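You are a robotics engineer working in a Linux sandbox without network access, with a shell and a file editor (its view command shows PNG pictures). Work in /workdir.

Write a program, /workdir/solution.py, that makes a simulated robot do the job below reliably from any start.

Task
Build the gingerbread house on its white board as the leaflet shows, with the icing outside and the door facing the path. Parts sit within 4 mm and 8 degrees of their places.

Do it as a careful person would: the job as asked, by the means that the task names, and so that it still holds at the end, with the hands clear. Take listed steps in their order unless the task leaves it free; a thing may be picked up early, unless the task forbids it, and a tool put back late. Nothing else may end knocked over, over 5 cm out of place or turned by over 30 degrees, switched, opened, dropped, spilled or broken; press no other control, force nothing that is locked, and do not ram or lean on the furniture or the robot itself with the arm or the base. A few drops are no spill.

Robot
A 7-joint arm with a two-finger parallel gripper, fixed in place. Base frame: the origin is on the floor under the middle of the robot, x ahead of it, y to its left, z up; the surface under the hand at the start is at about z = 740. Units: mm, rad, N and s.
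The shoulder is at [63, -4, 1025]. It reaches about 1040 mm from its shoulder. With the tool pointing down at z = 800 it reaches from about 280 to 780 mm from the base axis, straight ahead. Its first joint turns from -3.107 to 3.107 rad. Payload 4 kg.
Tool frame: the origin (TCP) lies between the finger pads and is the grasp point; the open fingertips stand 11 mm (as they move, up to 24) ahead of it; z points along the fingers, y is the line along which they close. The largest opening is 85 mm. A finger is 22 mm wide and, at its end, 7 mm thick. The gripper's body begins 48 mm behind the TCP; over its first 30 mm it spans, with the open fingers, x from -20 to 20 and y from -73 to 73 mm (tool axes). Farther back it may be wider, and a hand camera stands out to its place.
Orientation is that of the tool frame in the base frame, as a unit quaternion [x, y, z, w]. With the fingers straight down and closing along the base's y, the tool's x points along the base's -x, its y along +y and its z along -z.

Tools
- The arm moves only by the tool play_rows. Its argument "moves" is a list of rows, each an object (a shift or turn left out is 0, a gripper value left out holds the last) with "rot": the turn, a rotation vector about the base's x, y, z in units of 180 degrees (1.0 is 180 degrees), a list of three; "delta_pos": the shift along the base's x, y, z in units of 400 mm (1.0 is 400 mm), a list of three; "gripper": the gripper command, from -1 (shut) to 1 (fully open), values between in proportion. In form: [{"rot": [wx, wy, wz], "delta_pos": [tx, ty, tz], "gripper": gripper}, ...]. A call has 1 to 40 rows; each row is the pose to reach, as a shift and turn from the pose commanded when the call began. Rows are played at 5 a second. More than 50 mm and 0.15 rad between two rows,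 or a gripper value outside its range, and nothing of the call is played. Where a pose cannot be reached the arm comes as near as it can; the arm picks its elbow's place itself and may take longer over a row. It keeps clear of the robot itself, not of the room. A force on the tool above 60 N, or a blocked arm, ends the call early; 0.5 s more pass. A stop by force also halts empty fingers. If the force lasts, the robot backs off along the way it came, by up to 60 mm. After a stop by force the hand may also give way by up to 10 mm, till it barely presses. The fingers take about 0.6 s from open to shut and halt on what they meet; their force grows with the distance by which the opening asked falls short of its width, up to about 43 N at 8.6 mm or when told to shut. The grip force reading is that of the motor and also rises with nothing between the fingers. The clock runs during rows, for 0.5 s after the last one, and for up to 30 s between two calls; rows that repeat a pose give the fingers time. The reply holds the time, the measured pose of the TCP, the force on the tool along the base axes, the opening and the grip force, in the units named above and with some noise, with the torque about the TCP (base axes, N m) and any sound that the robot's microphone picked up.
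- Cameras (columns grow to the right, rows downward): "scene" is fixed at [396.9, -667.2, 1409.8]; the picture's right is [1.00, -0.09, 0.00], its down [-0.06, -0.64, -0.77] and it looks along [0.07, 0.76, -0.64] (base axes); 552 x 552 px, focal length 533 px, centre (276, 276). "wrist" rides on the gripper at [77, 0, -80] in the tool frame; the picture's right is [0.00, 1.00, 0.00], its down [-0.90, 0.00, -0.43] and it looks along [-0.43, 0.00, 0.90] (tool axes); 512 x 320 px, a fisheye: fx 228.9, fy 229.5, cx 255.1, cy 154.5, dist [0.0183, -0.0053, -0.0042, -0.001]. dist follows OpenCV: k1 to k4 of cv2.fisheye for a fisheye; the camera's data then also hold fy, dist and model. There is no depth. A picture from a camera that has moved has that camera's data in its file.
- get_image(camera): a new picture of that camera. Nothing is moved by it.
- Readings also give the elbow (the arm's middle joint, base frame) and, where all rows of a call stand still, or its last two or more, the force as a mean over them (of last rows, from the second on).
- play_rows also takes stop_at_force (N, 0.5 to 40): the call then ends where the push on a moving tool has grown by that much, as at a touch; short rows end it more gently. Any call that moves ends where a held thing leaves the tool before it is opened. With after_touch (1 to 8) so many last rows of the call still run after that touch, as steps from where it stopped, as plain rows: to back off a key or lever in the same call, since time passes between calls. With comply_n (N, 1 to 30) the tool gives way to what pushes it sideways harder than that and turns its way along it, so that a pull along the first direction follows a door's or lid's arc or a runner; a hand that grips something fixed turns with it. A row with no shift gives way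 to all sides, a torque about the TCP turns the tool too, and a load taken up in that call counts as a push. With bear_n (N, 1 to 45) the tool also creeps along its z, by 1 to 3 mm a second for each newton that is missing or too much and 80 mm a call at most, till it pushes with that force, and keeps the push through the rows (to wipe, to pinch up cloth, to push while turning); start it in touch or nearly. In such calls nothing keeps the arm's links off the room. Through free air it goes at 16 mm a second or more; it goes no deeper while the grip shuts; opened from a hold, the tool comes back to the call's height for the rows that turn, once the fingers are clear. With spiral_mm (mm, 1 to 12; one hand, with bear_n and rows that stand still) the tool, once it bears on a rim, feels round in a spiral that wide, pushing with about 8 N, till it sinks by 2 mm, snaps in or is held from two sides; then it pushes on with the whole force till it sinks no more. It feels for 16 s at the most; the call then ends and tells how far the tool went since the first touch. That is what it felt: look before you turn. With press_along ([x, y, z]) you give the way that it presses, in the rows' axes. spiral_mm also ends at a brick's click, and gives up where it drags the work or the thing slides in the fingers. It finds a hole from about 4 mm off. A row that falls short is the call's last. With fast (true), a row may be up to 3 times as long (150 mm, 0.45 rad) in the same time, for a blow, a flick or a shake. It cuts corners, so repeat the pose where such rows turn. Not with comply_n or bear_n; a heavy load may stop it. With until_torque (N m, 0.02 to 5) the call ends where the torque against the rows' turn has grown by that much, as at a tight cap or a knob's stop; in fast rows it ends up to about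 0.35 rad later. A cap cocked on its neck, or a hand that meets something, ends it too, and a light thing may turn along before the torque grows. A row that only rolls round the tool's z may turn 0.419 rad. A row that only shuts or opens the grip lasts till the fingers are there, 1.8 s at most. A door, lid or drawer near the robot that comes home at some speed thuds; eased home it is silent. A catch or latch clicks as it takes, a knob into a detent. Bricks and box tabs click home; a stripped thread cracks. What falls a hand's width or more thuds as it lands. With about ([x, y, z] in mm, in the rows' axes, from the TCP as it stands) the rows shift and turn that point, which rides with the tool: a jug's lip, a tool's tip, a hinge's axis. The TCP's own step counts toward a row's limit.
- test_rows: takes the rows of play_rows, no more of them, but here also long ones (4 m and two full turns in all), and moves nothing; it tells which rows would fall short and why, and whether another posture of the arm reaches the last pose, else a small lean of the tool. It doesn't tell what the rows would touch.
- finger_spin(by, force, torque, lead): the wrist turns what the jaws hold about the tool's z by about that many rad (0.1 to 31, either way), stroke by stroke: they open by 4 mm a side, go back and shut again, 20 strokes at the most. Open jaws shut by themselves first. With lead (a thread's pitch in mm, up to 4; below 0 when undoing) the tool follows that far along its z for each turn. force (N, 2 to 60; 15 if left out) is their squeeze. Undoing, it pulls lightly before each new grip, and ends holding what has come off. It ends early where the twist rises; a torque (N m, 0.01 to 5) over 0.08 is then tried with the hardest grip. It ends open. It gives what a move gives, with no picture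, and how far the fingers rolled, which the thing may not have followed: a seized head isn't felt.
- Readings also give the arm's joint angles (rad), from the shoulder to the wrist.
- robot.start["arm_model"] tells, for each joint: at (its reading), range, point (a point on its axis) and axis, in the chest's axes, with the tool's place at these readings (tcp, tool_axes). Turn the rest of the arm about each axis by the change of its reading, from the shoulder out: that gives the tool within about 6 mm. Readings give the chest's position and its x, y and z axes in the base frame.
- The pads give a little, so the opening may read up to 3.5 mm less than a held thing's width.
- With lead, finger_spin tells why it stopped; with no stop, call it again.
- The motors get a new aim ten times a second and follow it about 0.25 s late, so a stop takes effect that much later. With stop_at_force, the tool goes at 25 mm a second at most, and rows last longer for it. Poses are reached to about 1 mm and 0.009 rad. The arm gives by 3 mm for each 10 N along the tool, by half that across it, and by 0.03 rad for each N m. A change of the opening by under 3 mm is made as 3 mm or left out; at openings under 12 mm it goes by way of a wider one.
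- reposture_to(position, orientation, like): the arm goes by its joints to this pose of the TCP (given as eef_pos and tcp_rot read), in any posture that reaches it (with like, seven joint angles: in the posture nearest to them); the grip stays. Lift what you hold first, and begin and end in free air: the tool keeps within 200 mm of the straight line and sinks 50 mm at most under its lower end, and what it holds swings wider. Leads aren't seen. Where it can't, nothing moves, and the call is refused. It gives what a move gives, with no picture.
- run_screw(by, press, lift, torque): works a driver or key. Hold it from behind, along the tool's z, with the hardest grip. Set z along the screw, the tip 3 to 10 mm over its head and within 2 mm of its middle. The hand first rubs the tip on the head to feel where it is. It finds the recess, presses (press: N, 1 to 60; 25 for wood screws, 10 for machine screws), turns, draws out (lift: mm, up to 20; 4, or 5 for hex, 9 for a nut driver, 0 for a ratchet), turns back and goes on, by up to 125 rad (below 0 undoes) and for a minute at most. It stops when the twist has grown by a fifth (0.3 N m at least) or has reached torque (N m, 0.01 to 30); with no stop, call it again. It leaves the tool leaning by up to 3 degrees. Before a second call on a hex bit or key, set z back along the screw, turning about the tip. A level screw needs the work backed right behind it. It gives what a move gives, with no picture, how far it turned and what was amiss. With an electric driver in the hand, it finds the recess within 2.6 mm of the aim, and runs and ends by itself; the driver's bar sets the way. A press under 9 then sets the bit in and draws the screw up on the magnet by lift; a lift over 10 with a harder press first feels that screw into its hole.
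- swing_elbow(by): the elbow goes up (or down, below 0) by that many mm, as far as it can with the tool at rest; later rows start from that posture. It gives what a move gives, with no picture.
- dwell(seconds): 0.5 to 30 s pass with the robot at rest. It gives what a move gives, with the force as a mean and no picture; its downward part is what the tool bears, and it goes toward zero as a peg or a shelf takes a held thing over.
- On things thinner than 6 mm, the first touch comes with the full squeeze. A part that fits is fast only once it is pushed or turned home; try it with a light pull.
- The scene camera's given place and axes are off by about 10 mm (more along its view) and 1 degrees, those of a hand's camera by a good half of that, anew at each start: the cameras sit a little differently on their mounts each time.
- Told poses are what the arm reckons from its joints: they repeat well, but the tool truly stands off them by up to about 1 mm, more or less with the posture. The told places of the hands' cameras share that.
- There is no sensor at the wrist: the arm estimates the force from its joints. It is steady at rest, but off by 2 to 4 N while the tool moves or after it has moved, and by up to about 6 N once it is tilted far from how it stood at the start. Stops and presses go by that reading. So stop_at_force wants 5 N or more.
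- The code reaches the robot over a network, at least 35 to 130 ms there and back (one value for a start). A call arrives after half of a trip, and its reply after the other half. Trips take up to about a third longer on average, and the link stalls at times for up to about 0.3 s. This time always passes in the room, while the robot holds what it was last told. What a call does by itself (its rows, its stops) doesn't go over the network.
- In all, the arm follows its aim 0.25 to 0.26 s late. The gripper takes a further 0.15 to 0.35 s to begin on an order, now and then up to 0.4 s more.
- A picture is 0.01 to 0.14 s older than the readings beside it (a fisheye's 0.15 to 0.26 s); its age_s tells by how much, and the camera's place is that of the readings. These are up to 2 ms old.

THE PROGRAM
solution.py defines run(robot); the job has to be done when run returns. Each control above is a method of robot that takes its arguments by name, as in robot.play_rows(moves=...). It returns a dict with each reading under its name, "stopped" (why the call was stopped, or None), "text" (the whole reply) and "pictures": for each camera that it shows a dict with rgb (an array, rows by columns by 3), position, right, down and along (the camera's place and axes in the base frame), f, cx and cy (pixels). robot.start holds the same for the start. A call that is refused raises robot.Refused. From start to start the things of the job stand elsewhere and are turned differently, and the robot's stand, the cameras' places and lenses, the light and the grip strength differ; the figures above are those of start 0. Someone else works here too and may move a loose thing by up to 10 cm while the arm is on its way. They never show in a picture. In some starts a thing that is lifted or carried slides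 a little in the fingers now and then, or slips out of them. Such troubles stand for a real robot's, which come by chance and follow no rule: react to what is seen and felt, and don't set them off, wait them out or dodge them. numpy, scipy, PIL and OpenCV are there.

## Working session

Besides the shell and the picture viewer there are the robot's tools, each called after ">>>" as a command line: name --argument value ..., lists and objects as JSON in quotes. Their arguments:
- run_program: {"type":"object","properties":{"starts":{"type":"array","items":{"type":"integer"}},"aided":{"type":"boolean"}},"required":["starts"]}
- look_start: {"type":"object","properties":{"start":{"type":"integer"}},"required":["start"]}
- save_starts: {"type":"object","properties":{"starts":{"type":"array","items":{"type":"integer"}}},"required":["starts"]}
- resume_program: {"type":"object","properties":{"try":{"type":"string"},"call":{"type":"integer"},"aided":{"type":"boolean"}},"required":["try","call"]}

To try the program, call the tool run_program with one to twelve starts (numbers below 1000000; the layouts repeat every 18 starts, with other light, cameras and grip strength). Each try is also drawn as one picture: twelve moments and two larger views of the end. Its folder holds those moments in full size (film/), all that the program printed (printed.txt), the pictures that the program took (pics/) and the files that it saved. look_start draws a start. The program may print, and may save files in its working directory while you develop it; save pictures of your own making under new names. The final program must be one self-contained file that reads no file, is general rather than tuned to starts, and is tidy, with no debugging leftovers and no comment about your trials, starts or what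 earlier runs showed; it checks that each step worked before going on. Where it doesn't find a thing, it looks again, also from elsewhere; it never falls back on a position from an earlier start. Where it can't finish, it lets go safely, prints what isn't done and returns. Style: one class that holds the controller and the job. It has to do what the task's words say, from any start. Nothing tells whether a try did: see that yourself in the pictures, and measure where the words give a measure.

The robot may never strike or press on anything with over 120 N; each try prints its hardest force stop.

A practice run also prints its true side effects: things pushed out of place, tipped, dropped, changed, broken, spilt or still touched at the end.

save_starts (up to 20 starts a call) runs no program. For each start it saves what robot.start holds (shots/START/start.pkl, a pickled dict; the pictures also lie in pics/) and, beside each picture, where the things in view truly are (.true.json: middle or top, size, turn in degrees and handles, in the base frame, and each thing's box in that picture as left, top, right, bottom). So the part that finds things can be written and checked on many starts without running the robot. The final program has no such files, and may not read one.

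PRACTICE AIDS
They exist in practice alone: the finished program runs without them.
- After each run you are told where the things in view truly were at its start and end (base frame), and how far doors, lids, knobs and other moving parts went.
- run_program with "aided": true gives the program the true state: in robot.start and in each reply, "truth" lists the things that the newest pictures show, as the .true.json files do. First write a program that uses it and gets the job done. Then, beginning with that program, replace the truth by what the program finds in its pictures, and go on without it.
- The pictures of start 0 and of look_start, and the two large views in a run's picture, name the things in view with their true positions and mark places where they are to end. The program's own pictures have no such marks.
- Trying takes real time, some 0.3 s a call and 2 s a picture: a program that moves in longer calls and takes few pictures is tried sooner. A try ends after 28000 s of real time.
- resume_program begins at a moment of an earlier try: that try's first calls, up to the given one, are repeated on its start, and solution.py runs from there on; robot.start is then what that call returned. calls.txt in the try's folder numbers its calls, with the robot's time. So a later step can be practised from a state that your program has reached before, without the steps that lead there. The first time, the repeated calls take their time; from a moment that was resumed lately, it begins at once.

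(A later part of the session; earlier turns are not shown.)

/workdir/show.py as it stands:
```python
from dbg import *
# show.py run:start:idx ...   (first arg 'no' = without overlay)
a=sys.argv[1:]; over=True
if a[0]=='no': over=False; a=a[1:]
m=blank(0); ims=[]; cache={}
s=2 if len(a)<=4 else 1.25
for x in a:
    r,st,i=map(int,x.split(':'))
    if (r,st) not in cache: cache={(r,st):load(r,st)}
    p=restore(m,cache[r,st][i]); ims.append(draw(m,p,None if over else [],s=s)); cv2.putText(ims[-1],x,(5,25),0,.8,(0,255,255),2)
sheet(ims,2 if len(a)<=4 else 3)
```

```bash
cd /workdir && (sed -n '1,/^#8 /p' runs/032_start51/dev.txt; sed -n '/^#87 /,/^#93 /p' runs/032_start51/dev.txt;  sed -n '/^#97 /,/^#106 /p' runs/032_start52/dev.txt) | grep -v -E "side|choose|guess" | cut -c1-170; sed -n '196,203p' runs/032_start51/calls.txt | tr '\n' ';'; python show.py 32:52:98 32:52:99 32:52:101 32:51:89
```

```text
#0 c2 t=3 find wrist real=3 q=[-0.9  0.4 -1.9  1.8  0.6  1.4  1.7]
   search board 0.97 0.58 [655.15 -12.84 745.05  -0.02   0.06  -3.6 ]
   search leaflet 0.47 0.56 [844.53  59.13 728.65  -0.     0.   -85.04]
#1 c4 t=7 find wrist real=9 q=[-0.3  0.3 -1.4  1.6  0.6  1.4  1.5]
     TRUTH board [654.0, -10.0, 750.0] -3.0 0 mine-true [  1.1  -2.8 -14.8]
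   search leaflet 0.28 0.53 [618.12 317.77 752.21   0.     0.   -77.03]
#2 c6 t=11 find wrist real=13 q=[-0.2  0.7 -0.8  0.9  0.7  1.8  1.1]
   search leaflet 0.26 0.59 [ 853.27 -170.71  742.31    0.03   -0.    -54.46]
#3 c8 t=17 find wrist real=18 q=[ 0.9  0.8 -0.9  0.7  0.9  1.9  1.2]
   search leaflet 0.56 0.58 [815.51  91.02 742.62  -0.     0.01 -85.47]
#4 c10 t=22 calibrate wrist real=23 q=[-0.2  0.7 -1.   1.6  0.9  1.3  1.3]
   calibrate wrist [0.97 0.98] [ -2.01   8.46 -15.04  -0.03   0.19   0.09] [654.18 -13.71 760.    -0.    -0.    -3.6 ]
#5 c13 t=32 calibrate wrist real=30 q=[-0.3  0.8 -0.5  1.3  0.4  1.2 -0.2]
   calibrate wrist [0.97 0.98 0.96] [ -2.04   5.19 -16.38  -0.16   0.51  -0.41] [653.71  -9.77 760.    -0.    -0.    -2.96]
#6 c16 t=43 calibrate wrist real=37 q=[-0.5  0.5 -0.1  1.6 -0.3  0.9 -1.8]
   calibrate wrist [0.98 0.97 0.97 0.92] [ -0.4    5.47 -16.33  -0.15   0.27  -0.24] [653.53 -10.56 760.    -0.    -0.    -3.18]
#7 c18 t=47 survey wrist real=41 q=[-0.8  0.2  0.1  1.6 -0.3  1.3 -1.8]
   search roof 0.91 0.90 [ 497.05 -293.1   756.53   -0.46    0.61   54.9 ]
   search roof 0.90 0.85 [ 656.76 -229.29  753.46   -0.37   -0.47  -91.24]
   search tray 0.63 0.77 [ 615.   -228.91  754.71   -0.     -0.05  -91.74]
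   search chimney 0.79 0.97 [ 831.53 -187.65  739.91   -0.01   -0.     53.73]
#8 c20 t=55 survey wrist real=57 q=[-0.1  0.3 -0.3  1.4 -0.1  1.3 -2. ]
#97 c217 t=363 release wrist real=431 q=[ 0.1  1.   0.3  0.7 -0.2  1.5  0.4]
   track board 0.87 0.74 [-0.01 -0.64 -0.14 -0.   -0.21 -0.2 ]
   present roof 0.86 0.83 [ 0.04 -0.18 -0.45 -0.09 -0.22 -0.01]
   carry chimney 28.81 [ -4.79   0.    61.16 180.   -20.    -0.  ] [ 640.77  -23.53  854.3    -0.06   -0.14 -164.92]
#99 c221 t=374 approach wrist real=440 q=[-0.1  1.2  0.5  0.4 -0.2  1.4 -0.8]
   track chimney 0.19 0.91 [ 0.11 -0.21  0.03  0.    0.   -0.57]
#100 c223 t=381 find wrist real=445 q=[-0.8  0.7  0.5  1.1 -0.8  1.5 -1.4]
   search chimney 0.83 0.95 [ 820.33 -210.83  739.57    0.01    0.    -55.33]
   carry chimney 24.30 [ -4.79   0.    61.16 180.   -20.    -0.  ] [ 640.77  -23.53  854.3    -0.06   -0.14 -164.92]
#101 c225 t=390 approach wrist real=451 q=[-0.1  1.2  0.5  0.3 -0.2  1.4 -0.7]
   track chimney 0.31 0.91 [ 1.19  0.18  0.1   0.    0.   -5.96]
#102 c227 t=397 find wrist real=456 q=[-0.8  0.7  0.5  1.1 -0.8  1.5 -1.4]
   search chimney 0.82 0.93 [ 821.19 -210.76  739.42   -0.      0.    123.82]
   carry chimney 25.03 [  4.79   0.    61.16 180.   -20.   180.  ] [ 640.77  -23.53  854.3    -0.06   -0.14 -164.92]
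#103 c229 t=405 approach wrist real=462 q=[-0.1  1.2  0.5  0.4 -0.2  1.4 -0.7]
   track chimney 0.77 0.89 [-0.98  0.11  0.24  0.    0.02 -5.79]
#104 c231 t=407 approach wrist real=464 q=[-0.1  1.3  0.5  0.3 -0.2  1.3 -0.9]
   track chimney 0.98 0.96 [ 0.43  0.4   0.19 -0.   -0.03 -0.69]
#105 c234 t=410 reach wrist real=467 q=[-0.1  1.3  0.5  0.4 -0.2  1.2 -0.9]
   track chimney 0.94 0.98 [-0.36  0.66 -0.8   0.   -0.04 -0.12]
   gripped chimney 18.40 25.00 [-0.79 -0.84 -0.83  0.1   0.11 -0.09]
#106 c236 t=413 grip wrist real=470 q=[-0.1  1.3  0.5  0.4 -0.2  1.2 -0.9]
196 397.8 s get_image;197 406.7 s play_rows;198 413.7 s play_rows;199 417.9 s reposture_to;200 426.6 s play_rows;201 433.3 s play_rows;202 433.4 s get_image;203 439.4 s play_rows;
```

View /workdir/v/a.png

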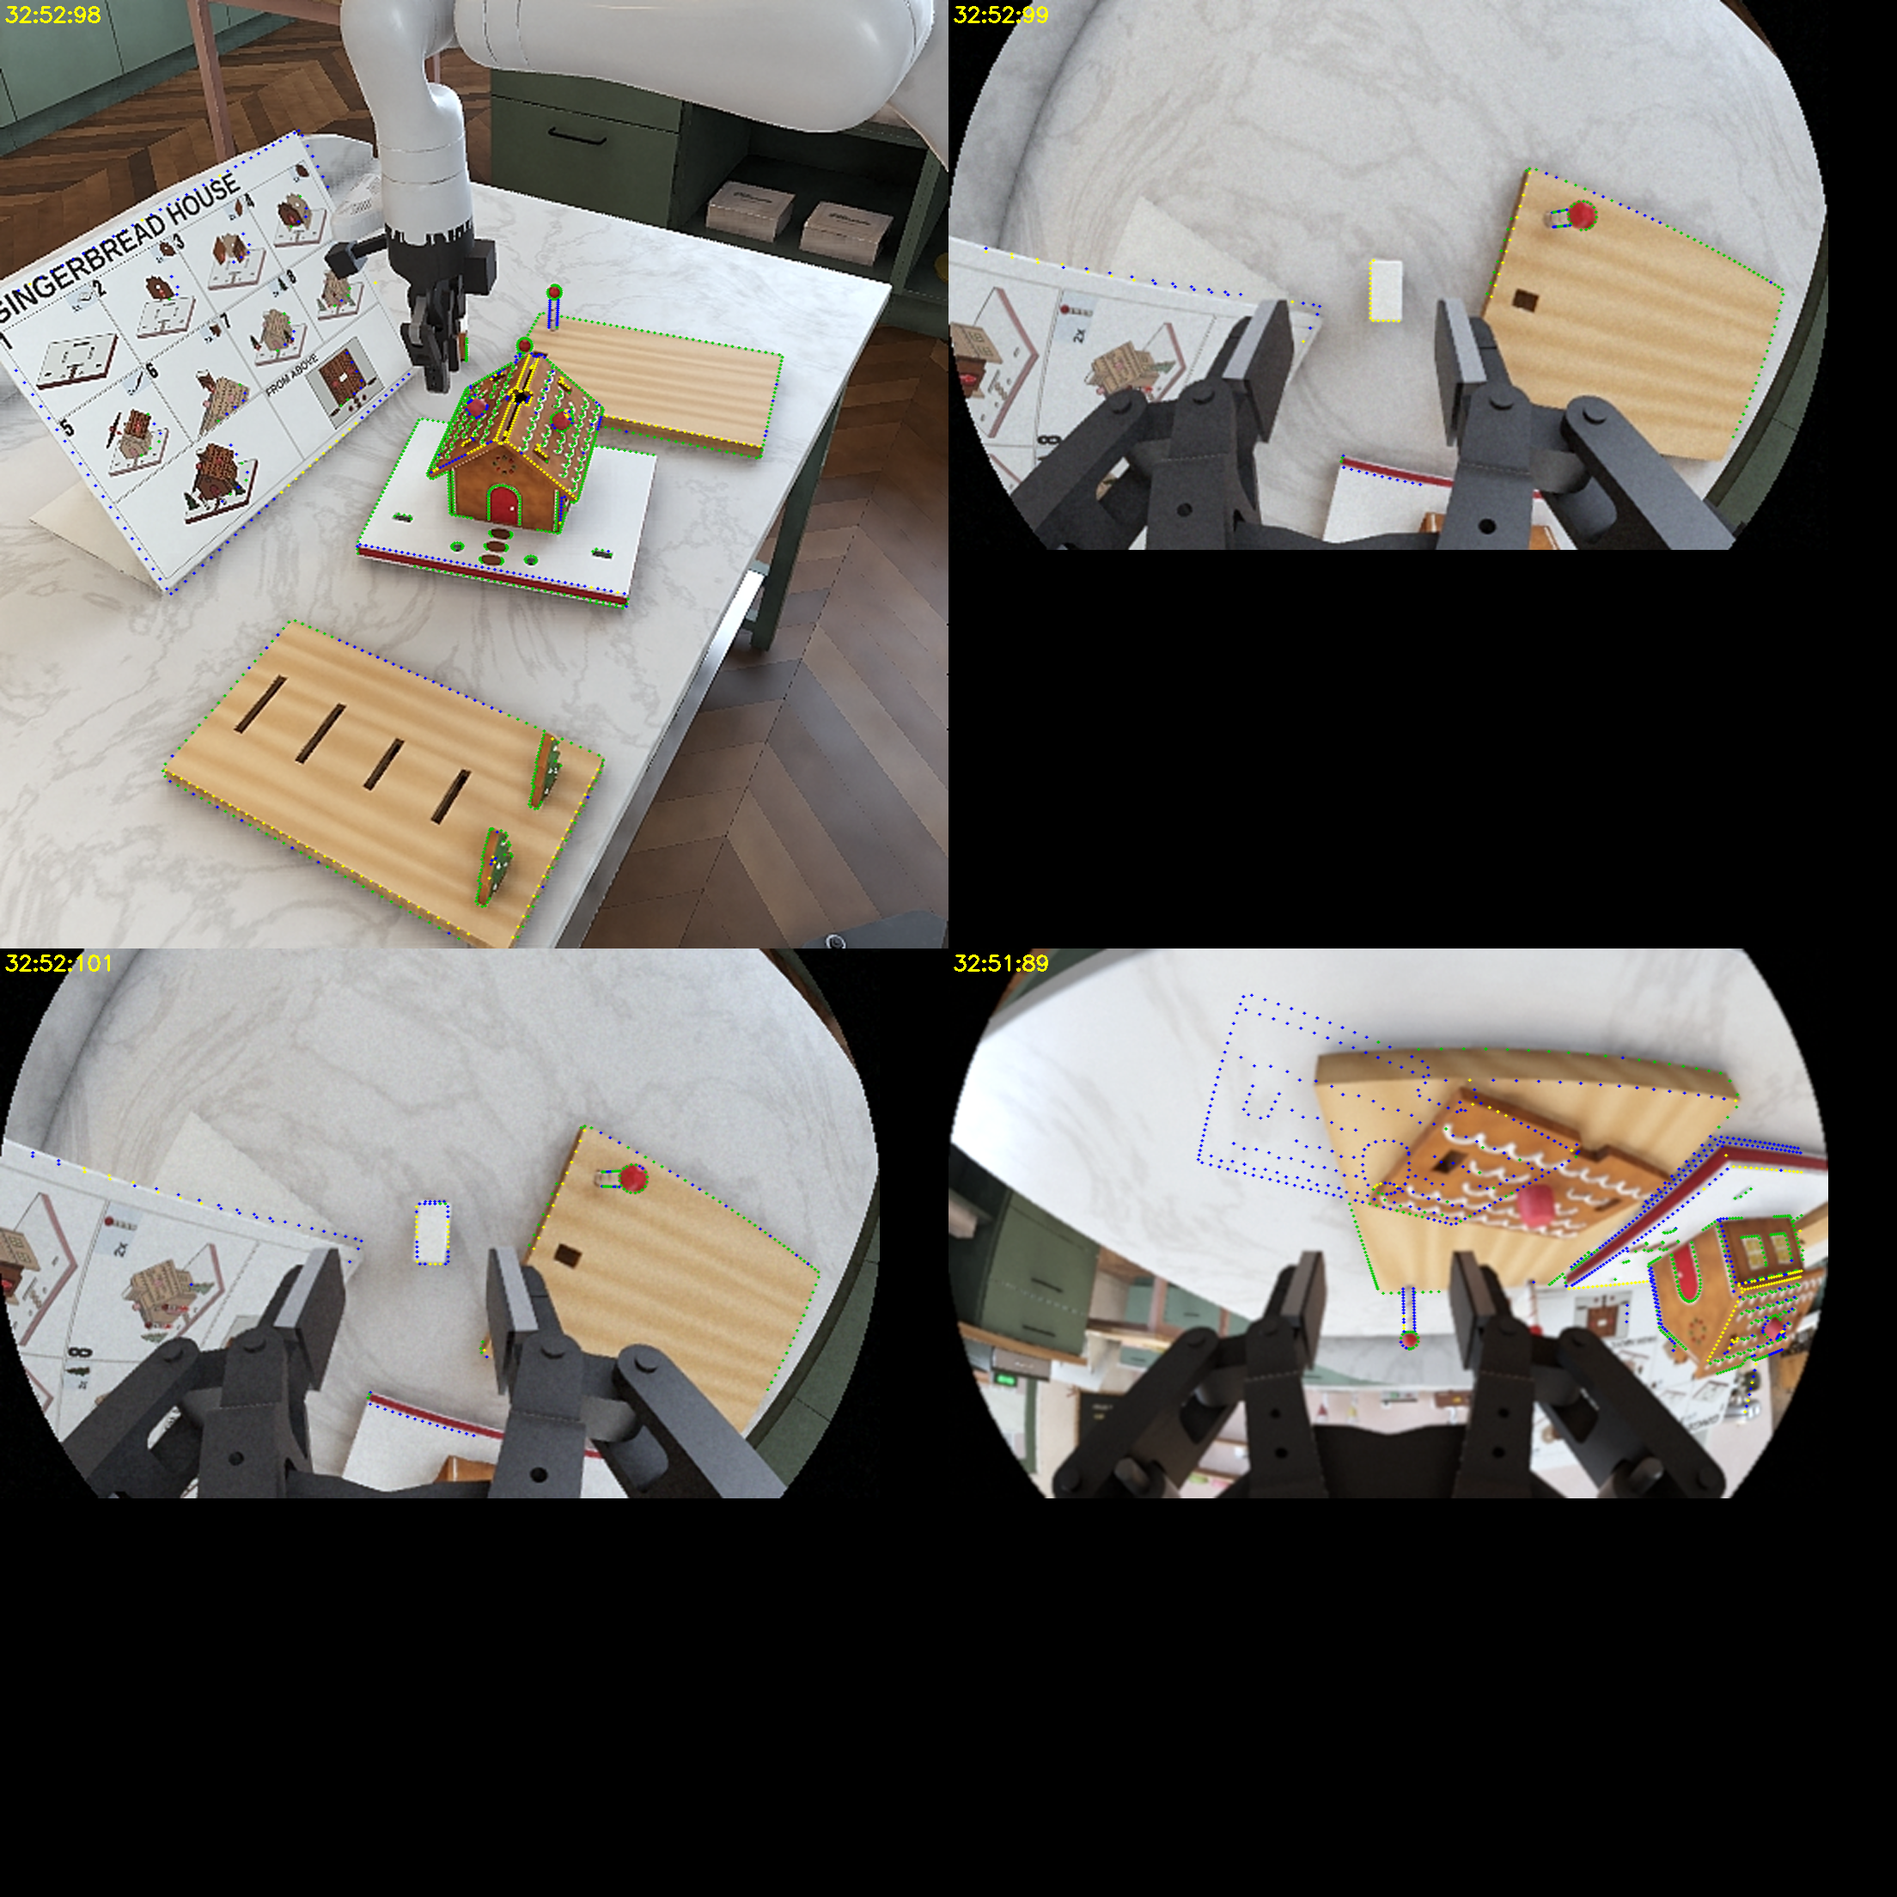

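```bash
cd /workdir && ls && wc -l ginger.py && cat mkfinal.py && cat dev_wrapper.py && sed -n 1,330p ginger.py
```

```text
__pycache__
ba.py
cols.pkl
dbg.py
dev.py
dev_wrapper.py
e1.py
e2.py
e3.py
e4.py
e5.py
e6.py
e7.py
e8.py
e9.py
ed.py
ev.py
ev2.py
exp.json
exp1.py
explib.py
final.py
ginger.py
he14.npy
judge.py
lay.py
leaf.pkl
mkfinal.py
old
pics
plantest.py
resume.json
runs
sheet.py
shots
show.py
slides.py
solution.py
start0
t10.py
t11.py
t12.py
t13.py
t14.py
t15.py
t16.py
t20.pkl
t20.py
t21.py
t22.py
t23.py
t30.py
t31.py
t32.py
t32_a.pkl
t32_b.pkl
t32a.txt
t33.py
t34.py
t35.py
t40.py
t41.py
t42.py
t43.py
t44.py
truth.py
v
vis.py
1516 ginger.py
import re,ast,sys
s=open('ginger.py').read()
s=s.replace('''    def say(self, *words):
        pass

''','')
s=s.replace('''            if self.rack.local is None:
                self.survey()
''','''            self.survey()
''')
s=re.sub(r'\n *self\.say\(.*\)(?=\n)','',s)
assert 'say(' not in s
t=ast.parse(s)
out=sys.argv[1] if len(sys.argv)>1 else 'final.py'
open(out,'w').write(s)
print(out,len(s.split('\n')),'lines; too long:',[i+1 for i,l in enumerate(s.split('\n')) if len(l)>120])
# unused locals / names
for f in ast.walk(t):
    if isinstance(f,ast.FunctionDef):
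        st={n.id for n in ast.walk(f) if isinstance(n,ast.Name) and isinstance(n.ctx,ast.Store)}|{a.arg for a in f.args.args}
        ld={n.id for n in ast.walk(f) if isinstance(n,ast.Name) and isinstance(n.ctx,ast.Load)}
        u=st-ld-{'_','self'}
        if u: print('unused in',f.name,u)
        if len(re.findall(r'\b'+f.name+r'\b',s))<2 and f.name not in('run','__init__'): print('never called',f.name)
for n in t.body:
    if isinstance(n,ast.Assign):
        for x in ast.walk(n.targets[0]):
            if isinstance(x,ast.Name) and len(re.findall(r'\b'+x.id+r'\b',s))<2: print('unused const',x.id)
import sys
sys.path.insert(0,'/workdir')
from dev import run
"""Builds the gingerbread house of the leaflet on its slotted board."""
import functools
import itertools
from types import SimpleNamespace

import cv2
import numpy as np
from scipy.ndimage import gaussian_filter1d, map_coordinates
from scipy.spatial import ConvexHull
from scipy.spatial.transform import Rotation

TABLE = 740.0
VERTICAL = np.array([0.0, 0.0, 1.0])
SHOULDER = np.array([60.0, 0.0, 1025.0])
UPPER_ARM, FOREARM, HAND = 420.7, 314.5, 309.5
FINGERTIP, LIFT = 24.0, 28.0
SHORTEST_SPAN, LONGEST_SPAN, FULL_SPAN = 265.0, 727.0, 734.5
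PLAIN, WHITE, GINGER, WOOD, RED, GREEN, DARK, INK, BRIGHT, HIDDEN = range(10)
TINTS = np.array([[0.92, 0.92, 0.92], [1.0, 1.0, 1.0], [0.7, 0.42, 0.22], [1.05, 0.87, 0.6], [0.7, 0.2, 0.25],
                  [0.2, 0.4, 0.2], [0.3, 0.3, 0.3], [0.5, 0.35, 0.3], [1.12, 1.15, 1.17], [0.2, 0.2, 0.2]])
SURVEY = [(600, 70), (600, -230), (560, 380)]
ASTRAY = [2, 0, 2, 0, 3, 0]
FLAT_SLIDE = np.array([1, 0, 1, 0, 1, 0])
SPREADS = {"roof": [8, 8, 4, 3, 3, 5], "chimney": [8, 8, 0.05, 0.1, 0.1, 5]}
SURE = {"board": 0.6, "rack": 0.7, "tray": 0.6, "leaflet": 0.45}


def pose(x=0.0, y=0.0, z=0.0, roll=0.0, pitch=0.0, yaw=0.0):
    """A 4x4 pose from millimetres and degrees about the fixed x, y and z axes."""
    result = np.eye(4)
    result[:3, :3] = Rotation.from_euler("xyz", [roll, pitch, yaw], degrees=True).as_matrix()
    result[:3, 3] = x, y, z
    return result


def nudge(step):
    """A 4x4 pose from a shift and a rotation vector."""
    result = pose(*step[:3])
    result[:3, :3] = Rotation.from_rotvec(step[3:]).as_matrix()
    return result


def offset(start, end):
    """The shift and rotation vector from one pose to another, in the first one's axes."""
    change = np.linalg.inv(start) @ end
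    return np.r_[change[:3, 3], Rotation.from_matrix(change[:3, :3]).as_rotvec()]


def placed(frame, points):
    return points @ frame[:3, :3].T + frame[:3, 3]


def way_up(frame):
    """The way in which a part comes off its seat: along its own z, or straight up if it lies."""
    return frame[:3, 2] if frame[2, 2] > 0.7 else VERTICAL


def above(frame, height):
    return pose(*way_up(frame) * height) @ frame


def rise(seat, frame):
    return (frame - seat)[:3, 3] @ way_up(seat)


def levelled(frame, height):
    return pose(*frame[:2, 3], height, yaw=np.degrees(np.arctan2(frame[1, 0], frame[0, 0])))


def resting(body, turn, height):
    """The pose of a shape that is turned in some way, with its middle over the origin and its underside at a height."""
    return pose(*-placed(turn, body.centre)[:2], height - placed(turn, body.corners)[:, 2].min()) @ turn


def unit(vectors):
    return vectors / (np.linalg.norm(vectors, axis=-1, keepdims=True) + 1e-12)


def box(xs, ys, zs):
    return list(itertools.product(xs, ys, zs))


def upright(outline, ys=(-3.5, 3.5)):
    return [(x, y, z) for x, z in outline for y in ys]


def level(outline, zs):
    return [(x, y, z) for x, y in outline for z in zs]


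def arc(x, y, radius, start=0, end=360, count=13, squash=1.0):
    angles = np.radians(np.linspace(start, end, count))
    return list(zip(x + radius * np.cos(angles), y + squash * radius * np.sin(angles)))


def turned(profile, count=17):
    return [point for radius, z in profile for point in level(arc(0, 0, radius, count=count), [z])]


def mirrored(outline):
    return outline + [(-x, z) for x, z in reversed(outline)]


def dots_along(corners, spacing):
    """Evenly spread points on a polyline, with their tangents."""
    rows = []
    for start, end in zip(np.array(corners[:-1], float), np.array(corners[1:], float)):
        count = max(1, round(np.linalg.norm(end - start) / spacing))
        rows += [np.r_[start + (end - start) * (k + 0.5) / count, unit(end - start)] for k in range(count)]
    return rows


def shape(pieces, icing=(), spacing=4.0):
    """A body of convex coloured pieces: its planes, surface points, edges and icing lines."""
    planes, cloud, edges, skins = [], [], [], {}
    for colour, corners in pieces:
        hull = ConvexHull(np.array(corners, float))
        planes.append(np.unique(hull.equations.round(5) + 0.0, axis=0))
        for face, (triangle, others) in enumerate(zip(hull.simplices, hull.neighbors)):
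            points = hull.points[triangle]
            count = int(np.linalg.norm(points - np.roll(points, 1, 0), axis=1).max() / spacing) + 1
            shares = np.array([(i, j, count - i - j) for i in range(count + 1) for j in range(count + 1 - i)])
            cloud += list(shares @ points / count)
            area = np.linalg.norm(np.cross(points[1] - points[0], points[2] - points[0]))
            skins.setdefault(colour, []).append((area, points))
            for k, other in enumerate(others):
                if other > face and hull.equations[face, :3] @ hull.equations[other, :3] < 0.999:
                    edges += dots_along(np.delete(points, k, 0), spacing)
    cloud, edges = np.array(cloud), np.array(edges)
    cloud = cloud[np.unique((cloud / [spacing, spacing, spacing]).round(), axis=0, return_index=True)[1]]
    edges = edges[np.unique(edges[:, :3].round(), axis=0, return_index=True)[1]]
    corners = np.vstack([corners for _, corners in pieces])
    centre = (corners.min(0) + corners.max(0)) / 2
    counts = [len(group) for group in planes]
    chance, probes = np.random.default_rng(0), []
    for areas, triangles in (map(np.array, zip(*skin)) for skin in skins.values()):
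        chosen = triangles[chance.choice(len(areas), 70, p=areas / areas.sum())]
        probes.append(np.einsum("nk,nkj->nj", chance.dirichlet([1, 1, 1], 70), chosen))
    rim = edges[chance.choice(len(edges), 120), :3]
    probes.append(rim + 8 * unit((rim - centre) / np.ptp(corners, axis=0)))
    return SimpleNamespace(
        planes=np.vstack(planes), owner=np.repeat(np.arange(len(counts)), counts),
        starts=np.cumsum([0] + counts[:-1]), colours=np.array([colour for colour, _ in pieces]),
        corners=corners, cloud=np.vstack([cloud, corners]), edges=edges, probes=np.vstack(probes),
        icing=np.array([dot for line in icing for dot in dots_along(line, spacing)]).reshape(-1, 6),
        centre=centre, radius=np.linalg.norm(corners - centre, axis=1).max())


def tab(half):
    return GINGER, box((-half, half), (-3.5, 3.5), (0, -8)) + box((2 - half, half - 2), (-1.5, 1.5), [-10])


def piped(outline):
    return upright(outline, [-3.9])


def gable_shape(door):
    pieces = [(GINGER, upright(mirrored([(55, 0), (55, 65), (0, 111.15)]))), tab(30)]
    peg = upright([(28.3, 0), (28.3, 9), (30.7, 12), (41.9, 12), (44.3, 9), (44.3, 0)])
    pieces += [(GINGER, placed(pose(z=111.15, pitch=40, yaw=yaw), np.array(peg))) for yaw in (0, 180)]
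    icing = [piped(mirrored([(51, 3), (51, 62.5), (0.01, 105.5)]))]
    if door:
        doorway = [(15.5, 2)] + arc(0, 35.2, 15.5, 0, 180, 9) + [(-15.5, 2)]
        return shape(pieces + [(RED, upright(doorway, (-3.7, -3)))], icing + [piped(doorway)])
    frame = mirrored([(0.01, 37.5), (14, 37.5), (14, 65.5), (0.01, 65.5)])
    return shape(pieces + [(HIDDEN, box((-12, 12), (-3.6, 3.6), (40, 64)))], icing + [piped(frame)])


def wall_shape():
    windows = [(WHITE, box((x - 12.5, x + 12.5), (-4, -3), (16.5, 41.5))) for x in (-22.5, 22.5)]
    scallops = [piped(arc(x, 58, 7.5, 200, 340, 5)) for x in np.arange(-37.5, 38, 15)]
    return shape([(GINGER, box((-49, 49), (-3.5, 3.5), (0, 63))), tab(24)] + windows, scallops)


def tree_shape():
    tiers = [mirrored(side) for side in ([(22, 0), (9.4, 23)], [(18, 23), (7, 44)], [(13, 44), (0, 66)])]
    painted = [mirrored(side) for side in ([(19.4, 1.5), (7.7, 23)], [(15.4, 24.5), (5.3, 44)], [(10.4, 45.5), (0, 63)])]
    return shape([(GINGER, upright(tier)) for tier in tiers] + [tab(8)]
                 + [(GREEN, upright(tier, (-3.8, -3))) for tier in painted], spacing=3)


def roof_shape():
    pieces = [(GINGER, box(xs, (-44, top), (0, 7)))
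              for xs, top in (((-70, -9.8), 43.6), ((-9.8, 9.8), 35.5), ((9.8, 70), 43.6))]
    pieces += [(DARK, box((x - 4.6, x + 4.6), (-1.15, 16.65), (6, 7.1))) for x in (-53.5, 53.5)]
    pieces.append((RED, turned([(9.2, 7), (9.2, 15), (8, 19.5), (4.6, 23), (0.5, 24)])))
    rows = {31: np.arange(-60, 61, 15), 13.6: (-37.5, -22.5, 22.5, 37.5), -3.4: (-30, -15, 15, 30),
            -16.6: np.arange(-52.5, 53, 15), -30.6: np.arange(-60, 61, 15)}
    return shape(pieces, [level(arc(x, y, 7.5, 205, 335, 4), [7.4]) for y, xs in rows.items() for x in xs])


def chimney_shape():
    pieces = [(WHITE, box((-17.6, 17.6), (-9.1, 9.1), (50.7, 54.6))),
              (GINGER, box((-17, 17), (-8, 8), (20.5, 50.5))),
              (GINGER, upright(mirrored([(4, 0), (6, 2), (6, 20.5)]), (-8, 8)))]
    pieces += [(GINGER, upright([(6 * s, 20.5), (17 * s, 11.5), (17 * s, 20.5)], (-8, 8))) for s in (-1, 1)]
    return shape(pieces, [upright([(-15, z), (15, z)], [y]) for z in (30, 40) for y in (-8.4, 8.4)], spacing=3)


def stick_shape():
    ball = turned(arc(0, 61.5, 8.5, -80, 80, 7))
    return shape([(RED, ball), (WHITE, turned([(3.5, 0), (5, 1.5), (5, 55)]))], spacing=3)


def board_shape():
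    slots = [(0, 71.3, 30.5, 3.9), (0, -35.3, 30.5, 3.9), (51.4, 18, 3.9, 24.6), (-51.4, 18, 3.9, 24.6),
             (98.6, -54.7, 8.5, 3.9), (-98.6, -54.7, 8.5, 3.9)]
    pieces = [(BRIGHT, box((-130, 130), (-100, 100), (-20, 0))),
              (RED, box((-130.3, 130.3), (-100.3, 100.3), (-16, -4)))]
    pieces += [(DARK, box((x - a, x + a), (y - b, y + b), (-1, 0.05))) for x, y, a, b in slots]
    pieces += [(DARK, level(arc(x, -79.7, 5.35), (-1, 0.05))) for x in (-35.9, 35.9)]
    pieces += [(GINGER, level(arc(0, y, 11, count=17, squash=0.67), (-0.2, 0.3))) for y in (-53, -71, -89)]
    return shape(pieces, spacing=6)


def fingertip(gap):
    """How far the fingertips stand ahead of the TCP at an opening."""
    return FINGERTIP - 57 * (1 - np.sqrt(1 - ((gap / 2 - 5) / 57) ** 2))


def hand_shape(gap, fingers_only=False):
    """The gripper at an opening, with its camera and the wrist, in tool axes."""
    half, tip = gap / 2, fingertip(gap)
    pieces = [box((-20, 20), (-75, 75), (-78, -48)),
              box((-38, 38), (-45, 45), [-100]) + box((-22, 22), (-70, 70), [-78]),
              turned([(47, -100), (47, -HAND - 46)], 9),
              box((66, 102), (-14, 14), (-120, -80)) + box([38], (-14, 14), (-132, -103)),
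              box((-57, -30), (-20, 20), (-128, -84)), box((0, 83), (-47, 47), (-166, -138))]
    for s in (-1, 1):
        pieces.append(box((-11, 11), (s * half, s * (half + 7)), (tip, tip - 37.5))
                      + box((-11, 11), [s * (half + 14)], (tip - 6.5, tip - 37.5)))
        pieces.append(box((-14, 14), (s * (half + 2), s * (half + 15)), [tip - 28])
                      + box((-20, 20), (s * (half + 4), s * (half + 37 - 0.13 * gap)), [tip - 44])
                      + box((-20, 20), (s * 8, s * (64 + 0.13 * gap)), [-65]))
    return shape([(HIDDEN, piece) for piece in (pieces[:1] + pieces[6:] if fingers_only else pieces)], spacing=40)


def cast(body, origin, rays):
    """Where rays first meet a shape: distance, colour and surface normal, all in the shape's axes."""
    distance, colour, normal = np.full(len(rays), np.inf), np.zeros(len(rays), int), np.zeros((len(rays), 3))
    middle = body.centre - origin
    near = np.flatnonzero(middle @ middle - (unit(rays) @ middle) ** 2 < body.radius ** 2 + 1)
    slope = rays[near] @ body.planes[:, :3].T + 1e-12
    reach = -(body.planes[:, :3] @ origin + body.planes[:, 3]) / slope
    inward = np.where(slope < 0, reach, -np.inf)
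    enter = np.maximum.reduceat(inward, body.starts, axis=1)
    leave = np.minimum.reduceat(np.where(slope > 0, reach, np.inf), body.starts, axis=1)
    enter[(enter > leave) | (enter < 0)] = np.inf
    piece = enter.argmin(1)
    distance[near], colour[near] = enter.min(1), body.colours[piece]
    normal[near] = body.planes[np.where(body.owner == piece[:, None], inward, -np.inf).argmax(1), :3]
    return distance, colour, normal


def leaflet_shape():
    """The leaflet leans back from its lower edge; its brown pictures tell where it stands."""
    pictures = [(96, 52, 25, 24), (-95, 58, 24, 22), (-40, 235, 10, 11), (55, 232, 17, 12), (147, 232, 19, 14),
                (-147, 138, 17, 16), (-50, 112, 25, 10), (50, 137, 19, 16), (150, 137, 19, 16)]
    pieces = [(WHITE, box((-210, 210), (0, 3), (0, 297)))]
    pieces += [(INK, box((x - a, x + a), (-0.3, 1), (z - b, z + b))) for x, z, a, b in pictures]
    return shape([(colour, placed(pose(roll=-27), np.array(corners))) for colour, corners in pieces], spacing=12)


def rack_shape(half_width):
    return shape([(WOOD, box((-half_width, half_width), (-150, 150), (-16, 0)))], spacing=8)


def gap_to(body, points):
    """How near the points come to a shape, negative if one is inside."""
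    low, high = body.corners.min(0) - 40, body.corners.max(0) + 40
    points = points[((points > low) & (points < high)).all(1)]
    sides = points @ body.planes[:, :3].T + body.planes[:, 3]
    return np.maximum.reduceat(sides, body.starts, axis=1).min(initial=40.0)


def wrist_of(tool):
    return tool[:3, 3] - HAND * tool[:3, 2] - SHOULDER


def arm_joints(tool):
    """Joint angles for a tool pose with the elbow up, or None where the arm can't get there."""
    wrist = wrist_of(tool)
    span = np.linalg.norm(wrist)
    if not SHORTEST_SPAN < span < FULL_SPAN:
        return None
    elbow = np.arccos((span ** 2 - UPPER_ARM ** 2 - FOREARM ** 2) / (2 * UPPER_ARM * FOREARM))
    turn = np.arctan2(wrist[1], wrist[0])
    lean = np.arccos(wrist[2] / span) - np.arcsin(FOREARM * np.sin(elbow) / span)
    rest = Rotation.from_euler("ZY", [turn, lean + elbow]).as_matrix().T @ tool[:3, :3] * [-1, -1, 1]
    joints = np.array([turn, lean, 0, elbow, -np.arctan2(rest[1, 2], rest[0, 2]), np.arccos(rest[2, 2]),
                       -np.arctan2(rest[2, 1], -rest[2, 0])])
    return joints if abs(turn) < 1.6 and abs(joints[4]) < 2.8 and joints[5] < 2.04 else None


def tool_poses(joints):
    """The tool's poses for rows of joint angles with the elbow up."""
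    upper = Rotation.from_euler("ZY", joints[:, :2])
    lower = Rotation.from_euler("ZY", np.c_[joints[:, 0], joints[:, 1] + joints[:, 3]])
    axes = (lower * Rotation.from_euler("ZYZ", joints[:, 4:] * [-1, 1, -1])).as_matrix() * [-1, -1, 1]
    poses = np.tile(np.eye(4), (len(joints), 1, 1))
    poses[:, :3, :3] = axes
    poses[:, :3, 3] = (SHOULDER + upper.apply([0, 0, UPPER_ARM]) + lower.apply([0, 0, FOREARM])
                       + HAND * axes[:, :, 2])
    return poses


def strain(tool):
    """How awkward a tool pose is for the arm: 0 is easy, infinite is out of reach."""
    joints = arm_joints(tool)
    if (joints is None or np.linalg.norm(wrist_of(tool)) > LONGEST_SPAN
            or abs(joints[4]) > 2.3 or not 0.15 < joints[5] < 1.98 or abs(joints[6]) > 2.85):
        return np.inf
    excess = [0.75 - joints[3], joints[3] - 2.2, joints[5] - 1.75, 0.5 - joints[5], abs(joints[6]) - 2.5]
    return 60 * np.maximum(excess, 0).sum()


def straight(start, end, step, turn=6.3):
    """Poses on the straight way from one pose to another, some mm or degrees apart, the first one left out."""
    change = offset(start, end)
    count = int(max(np.linalg.norm(change[:3]) / step, np.degrees(np.linalg.norm(change[3:])) / turn)) + 1
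    return [start @ nudge(change * k / count) for k in range(1, count + 1)]


def swing(stations, fineness=1):
    """Poses on the way through these joint angles, a row apart or some times finer."""
    poses = []
    for start, end in zip(stations[:-1], stations[1:]):
        rough = tool_poses(np.linspace(start, end, 9))
        steps = np.array([offset(a, b) for a, b in zip(rough[:-1], rough[1:])])
        count = int(8 * max(np.linalg.norm(steps[:, :3], axis=1).max() / 32,
```

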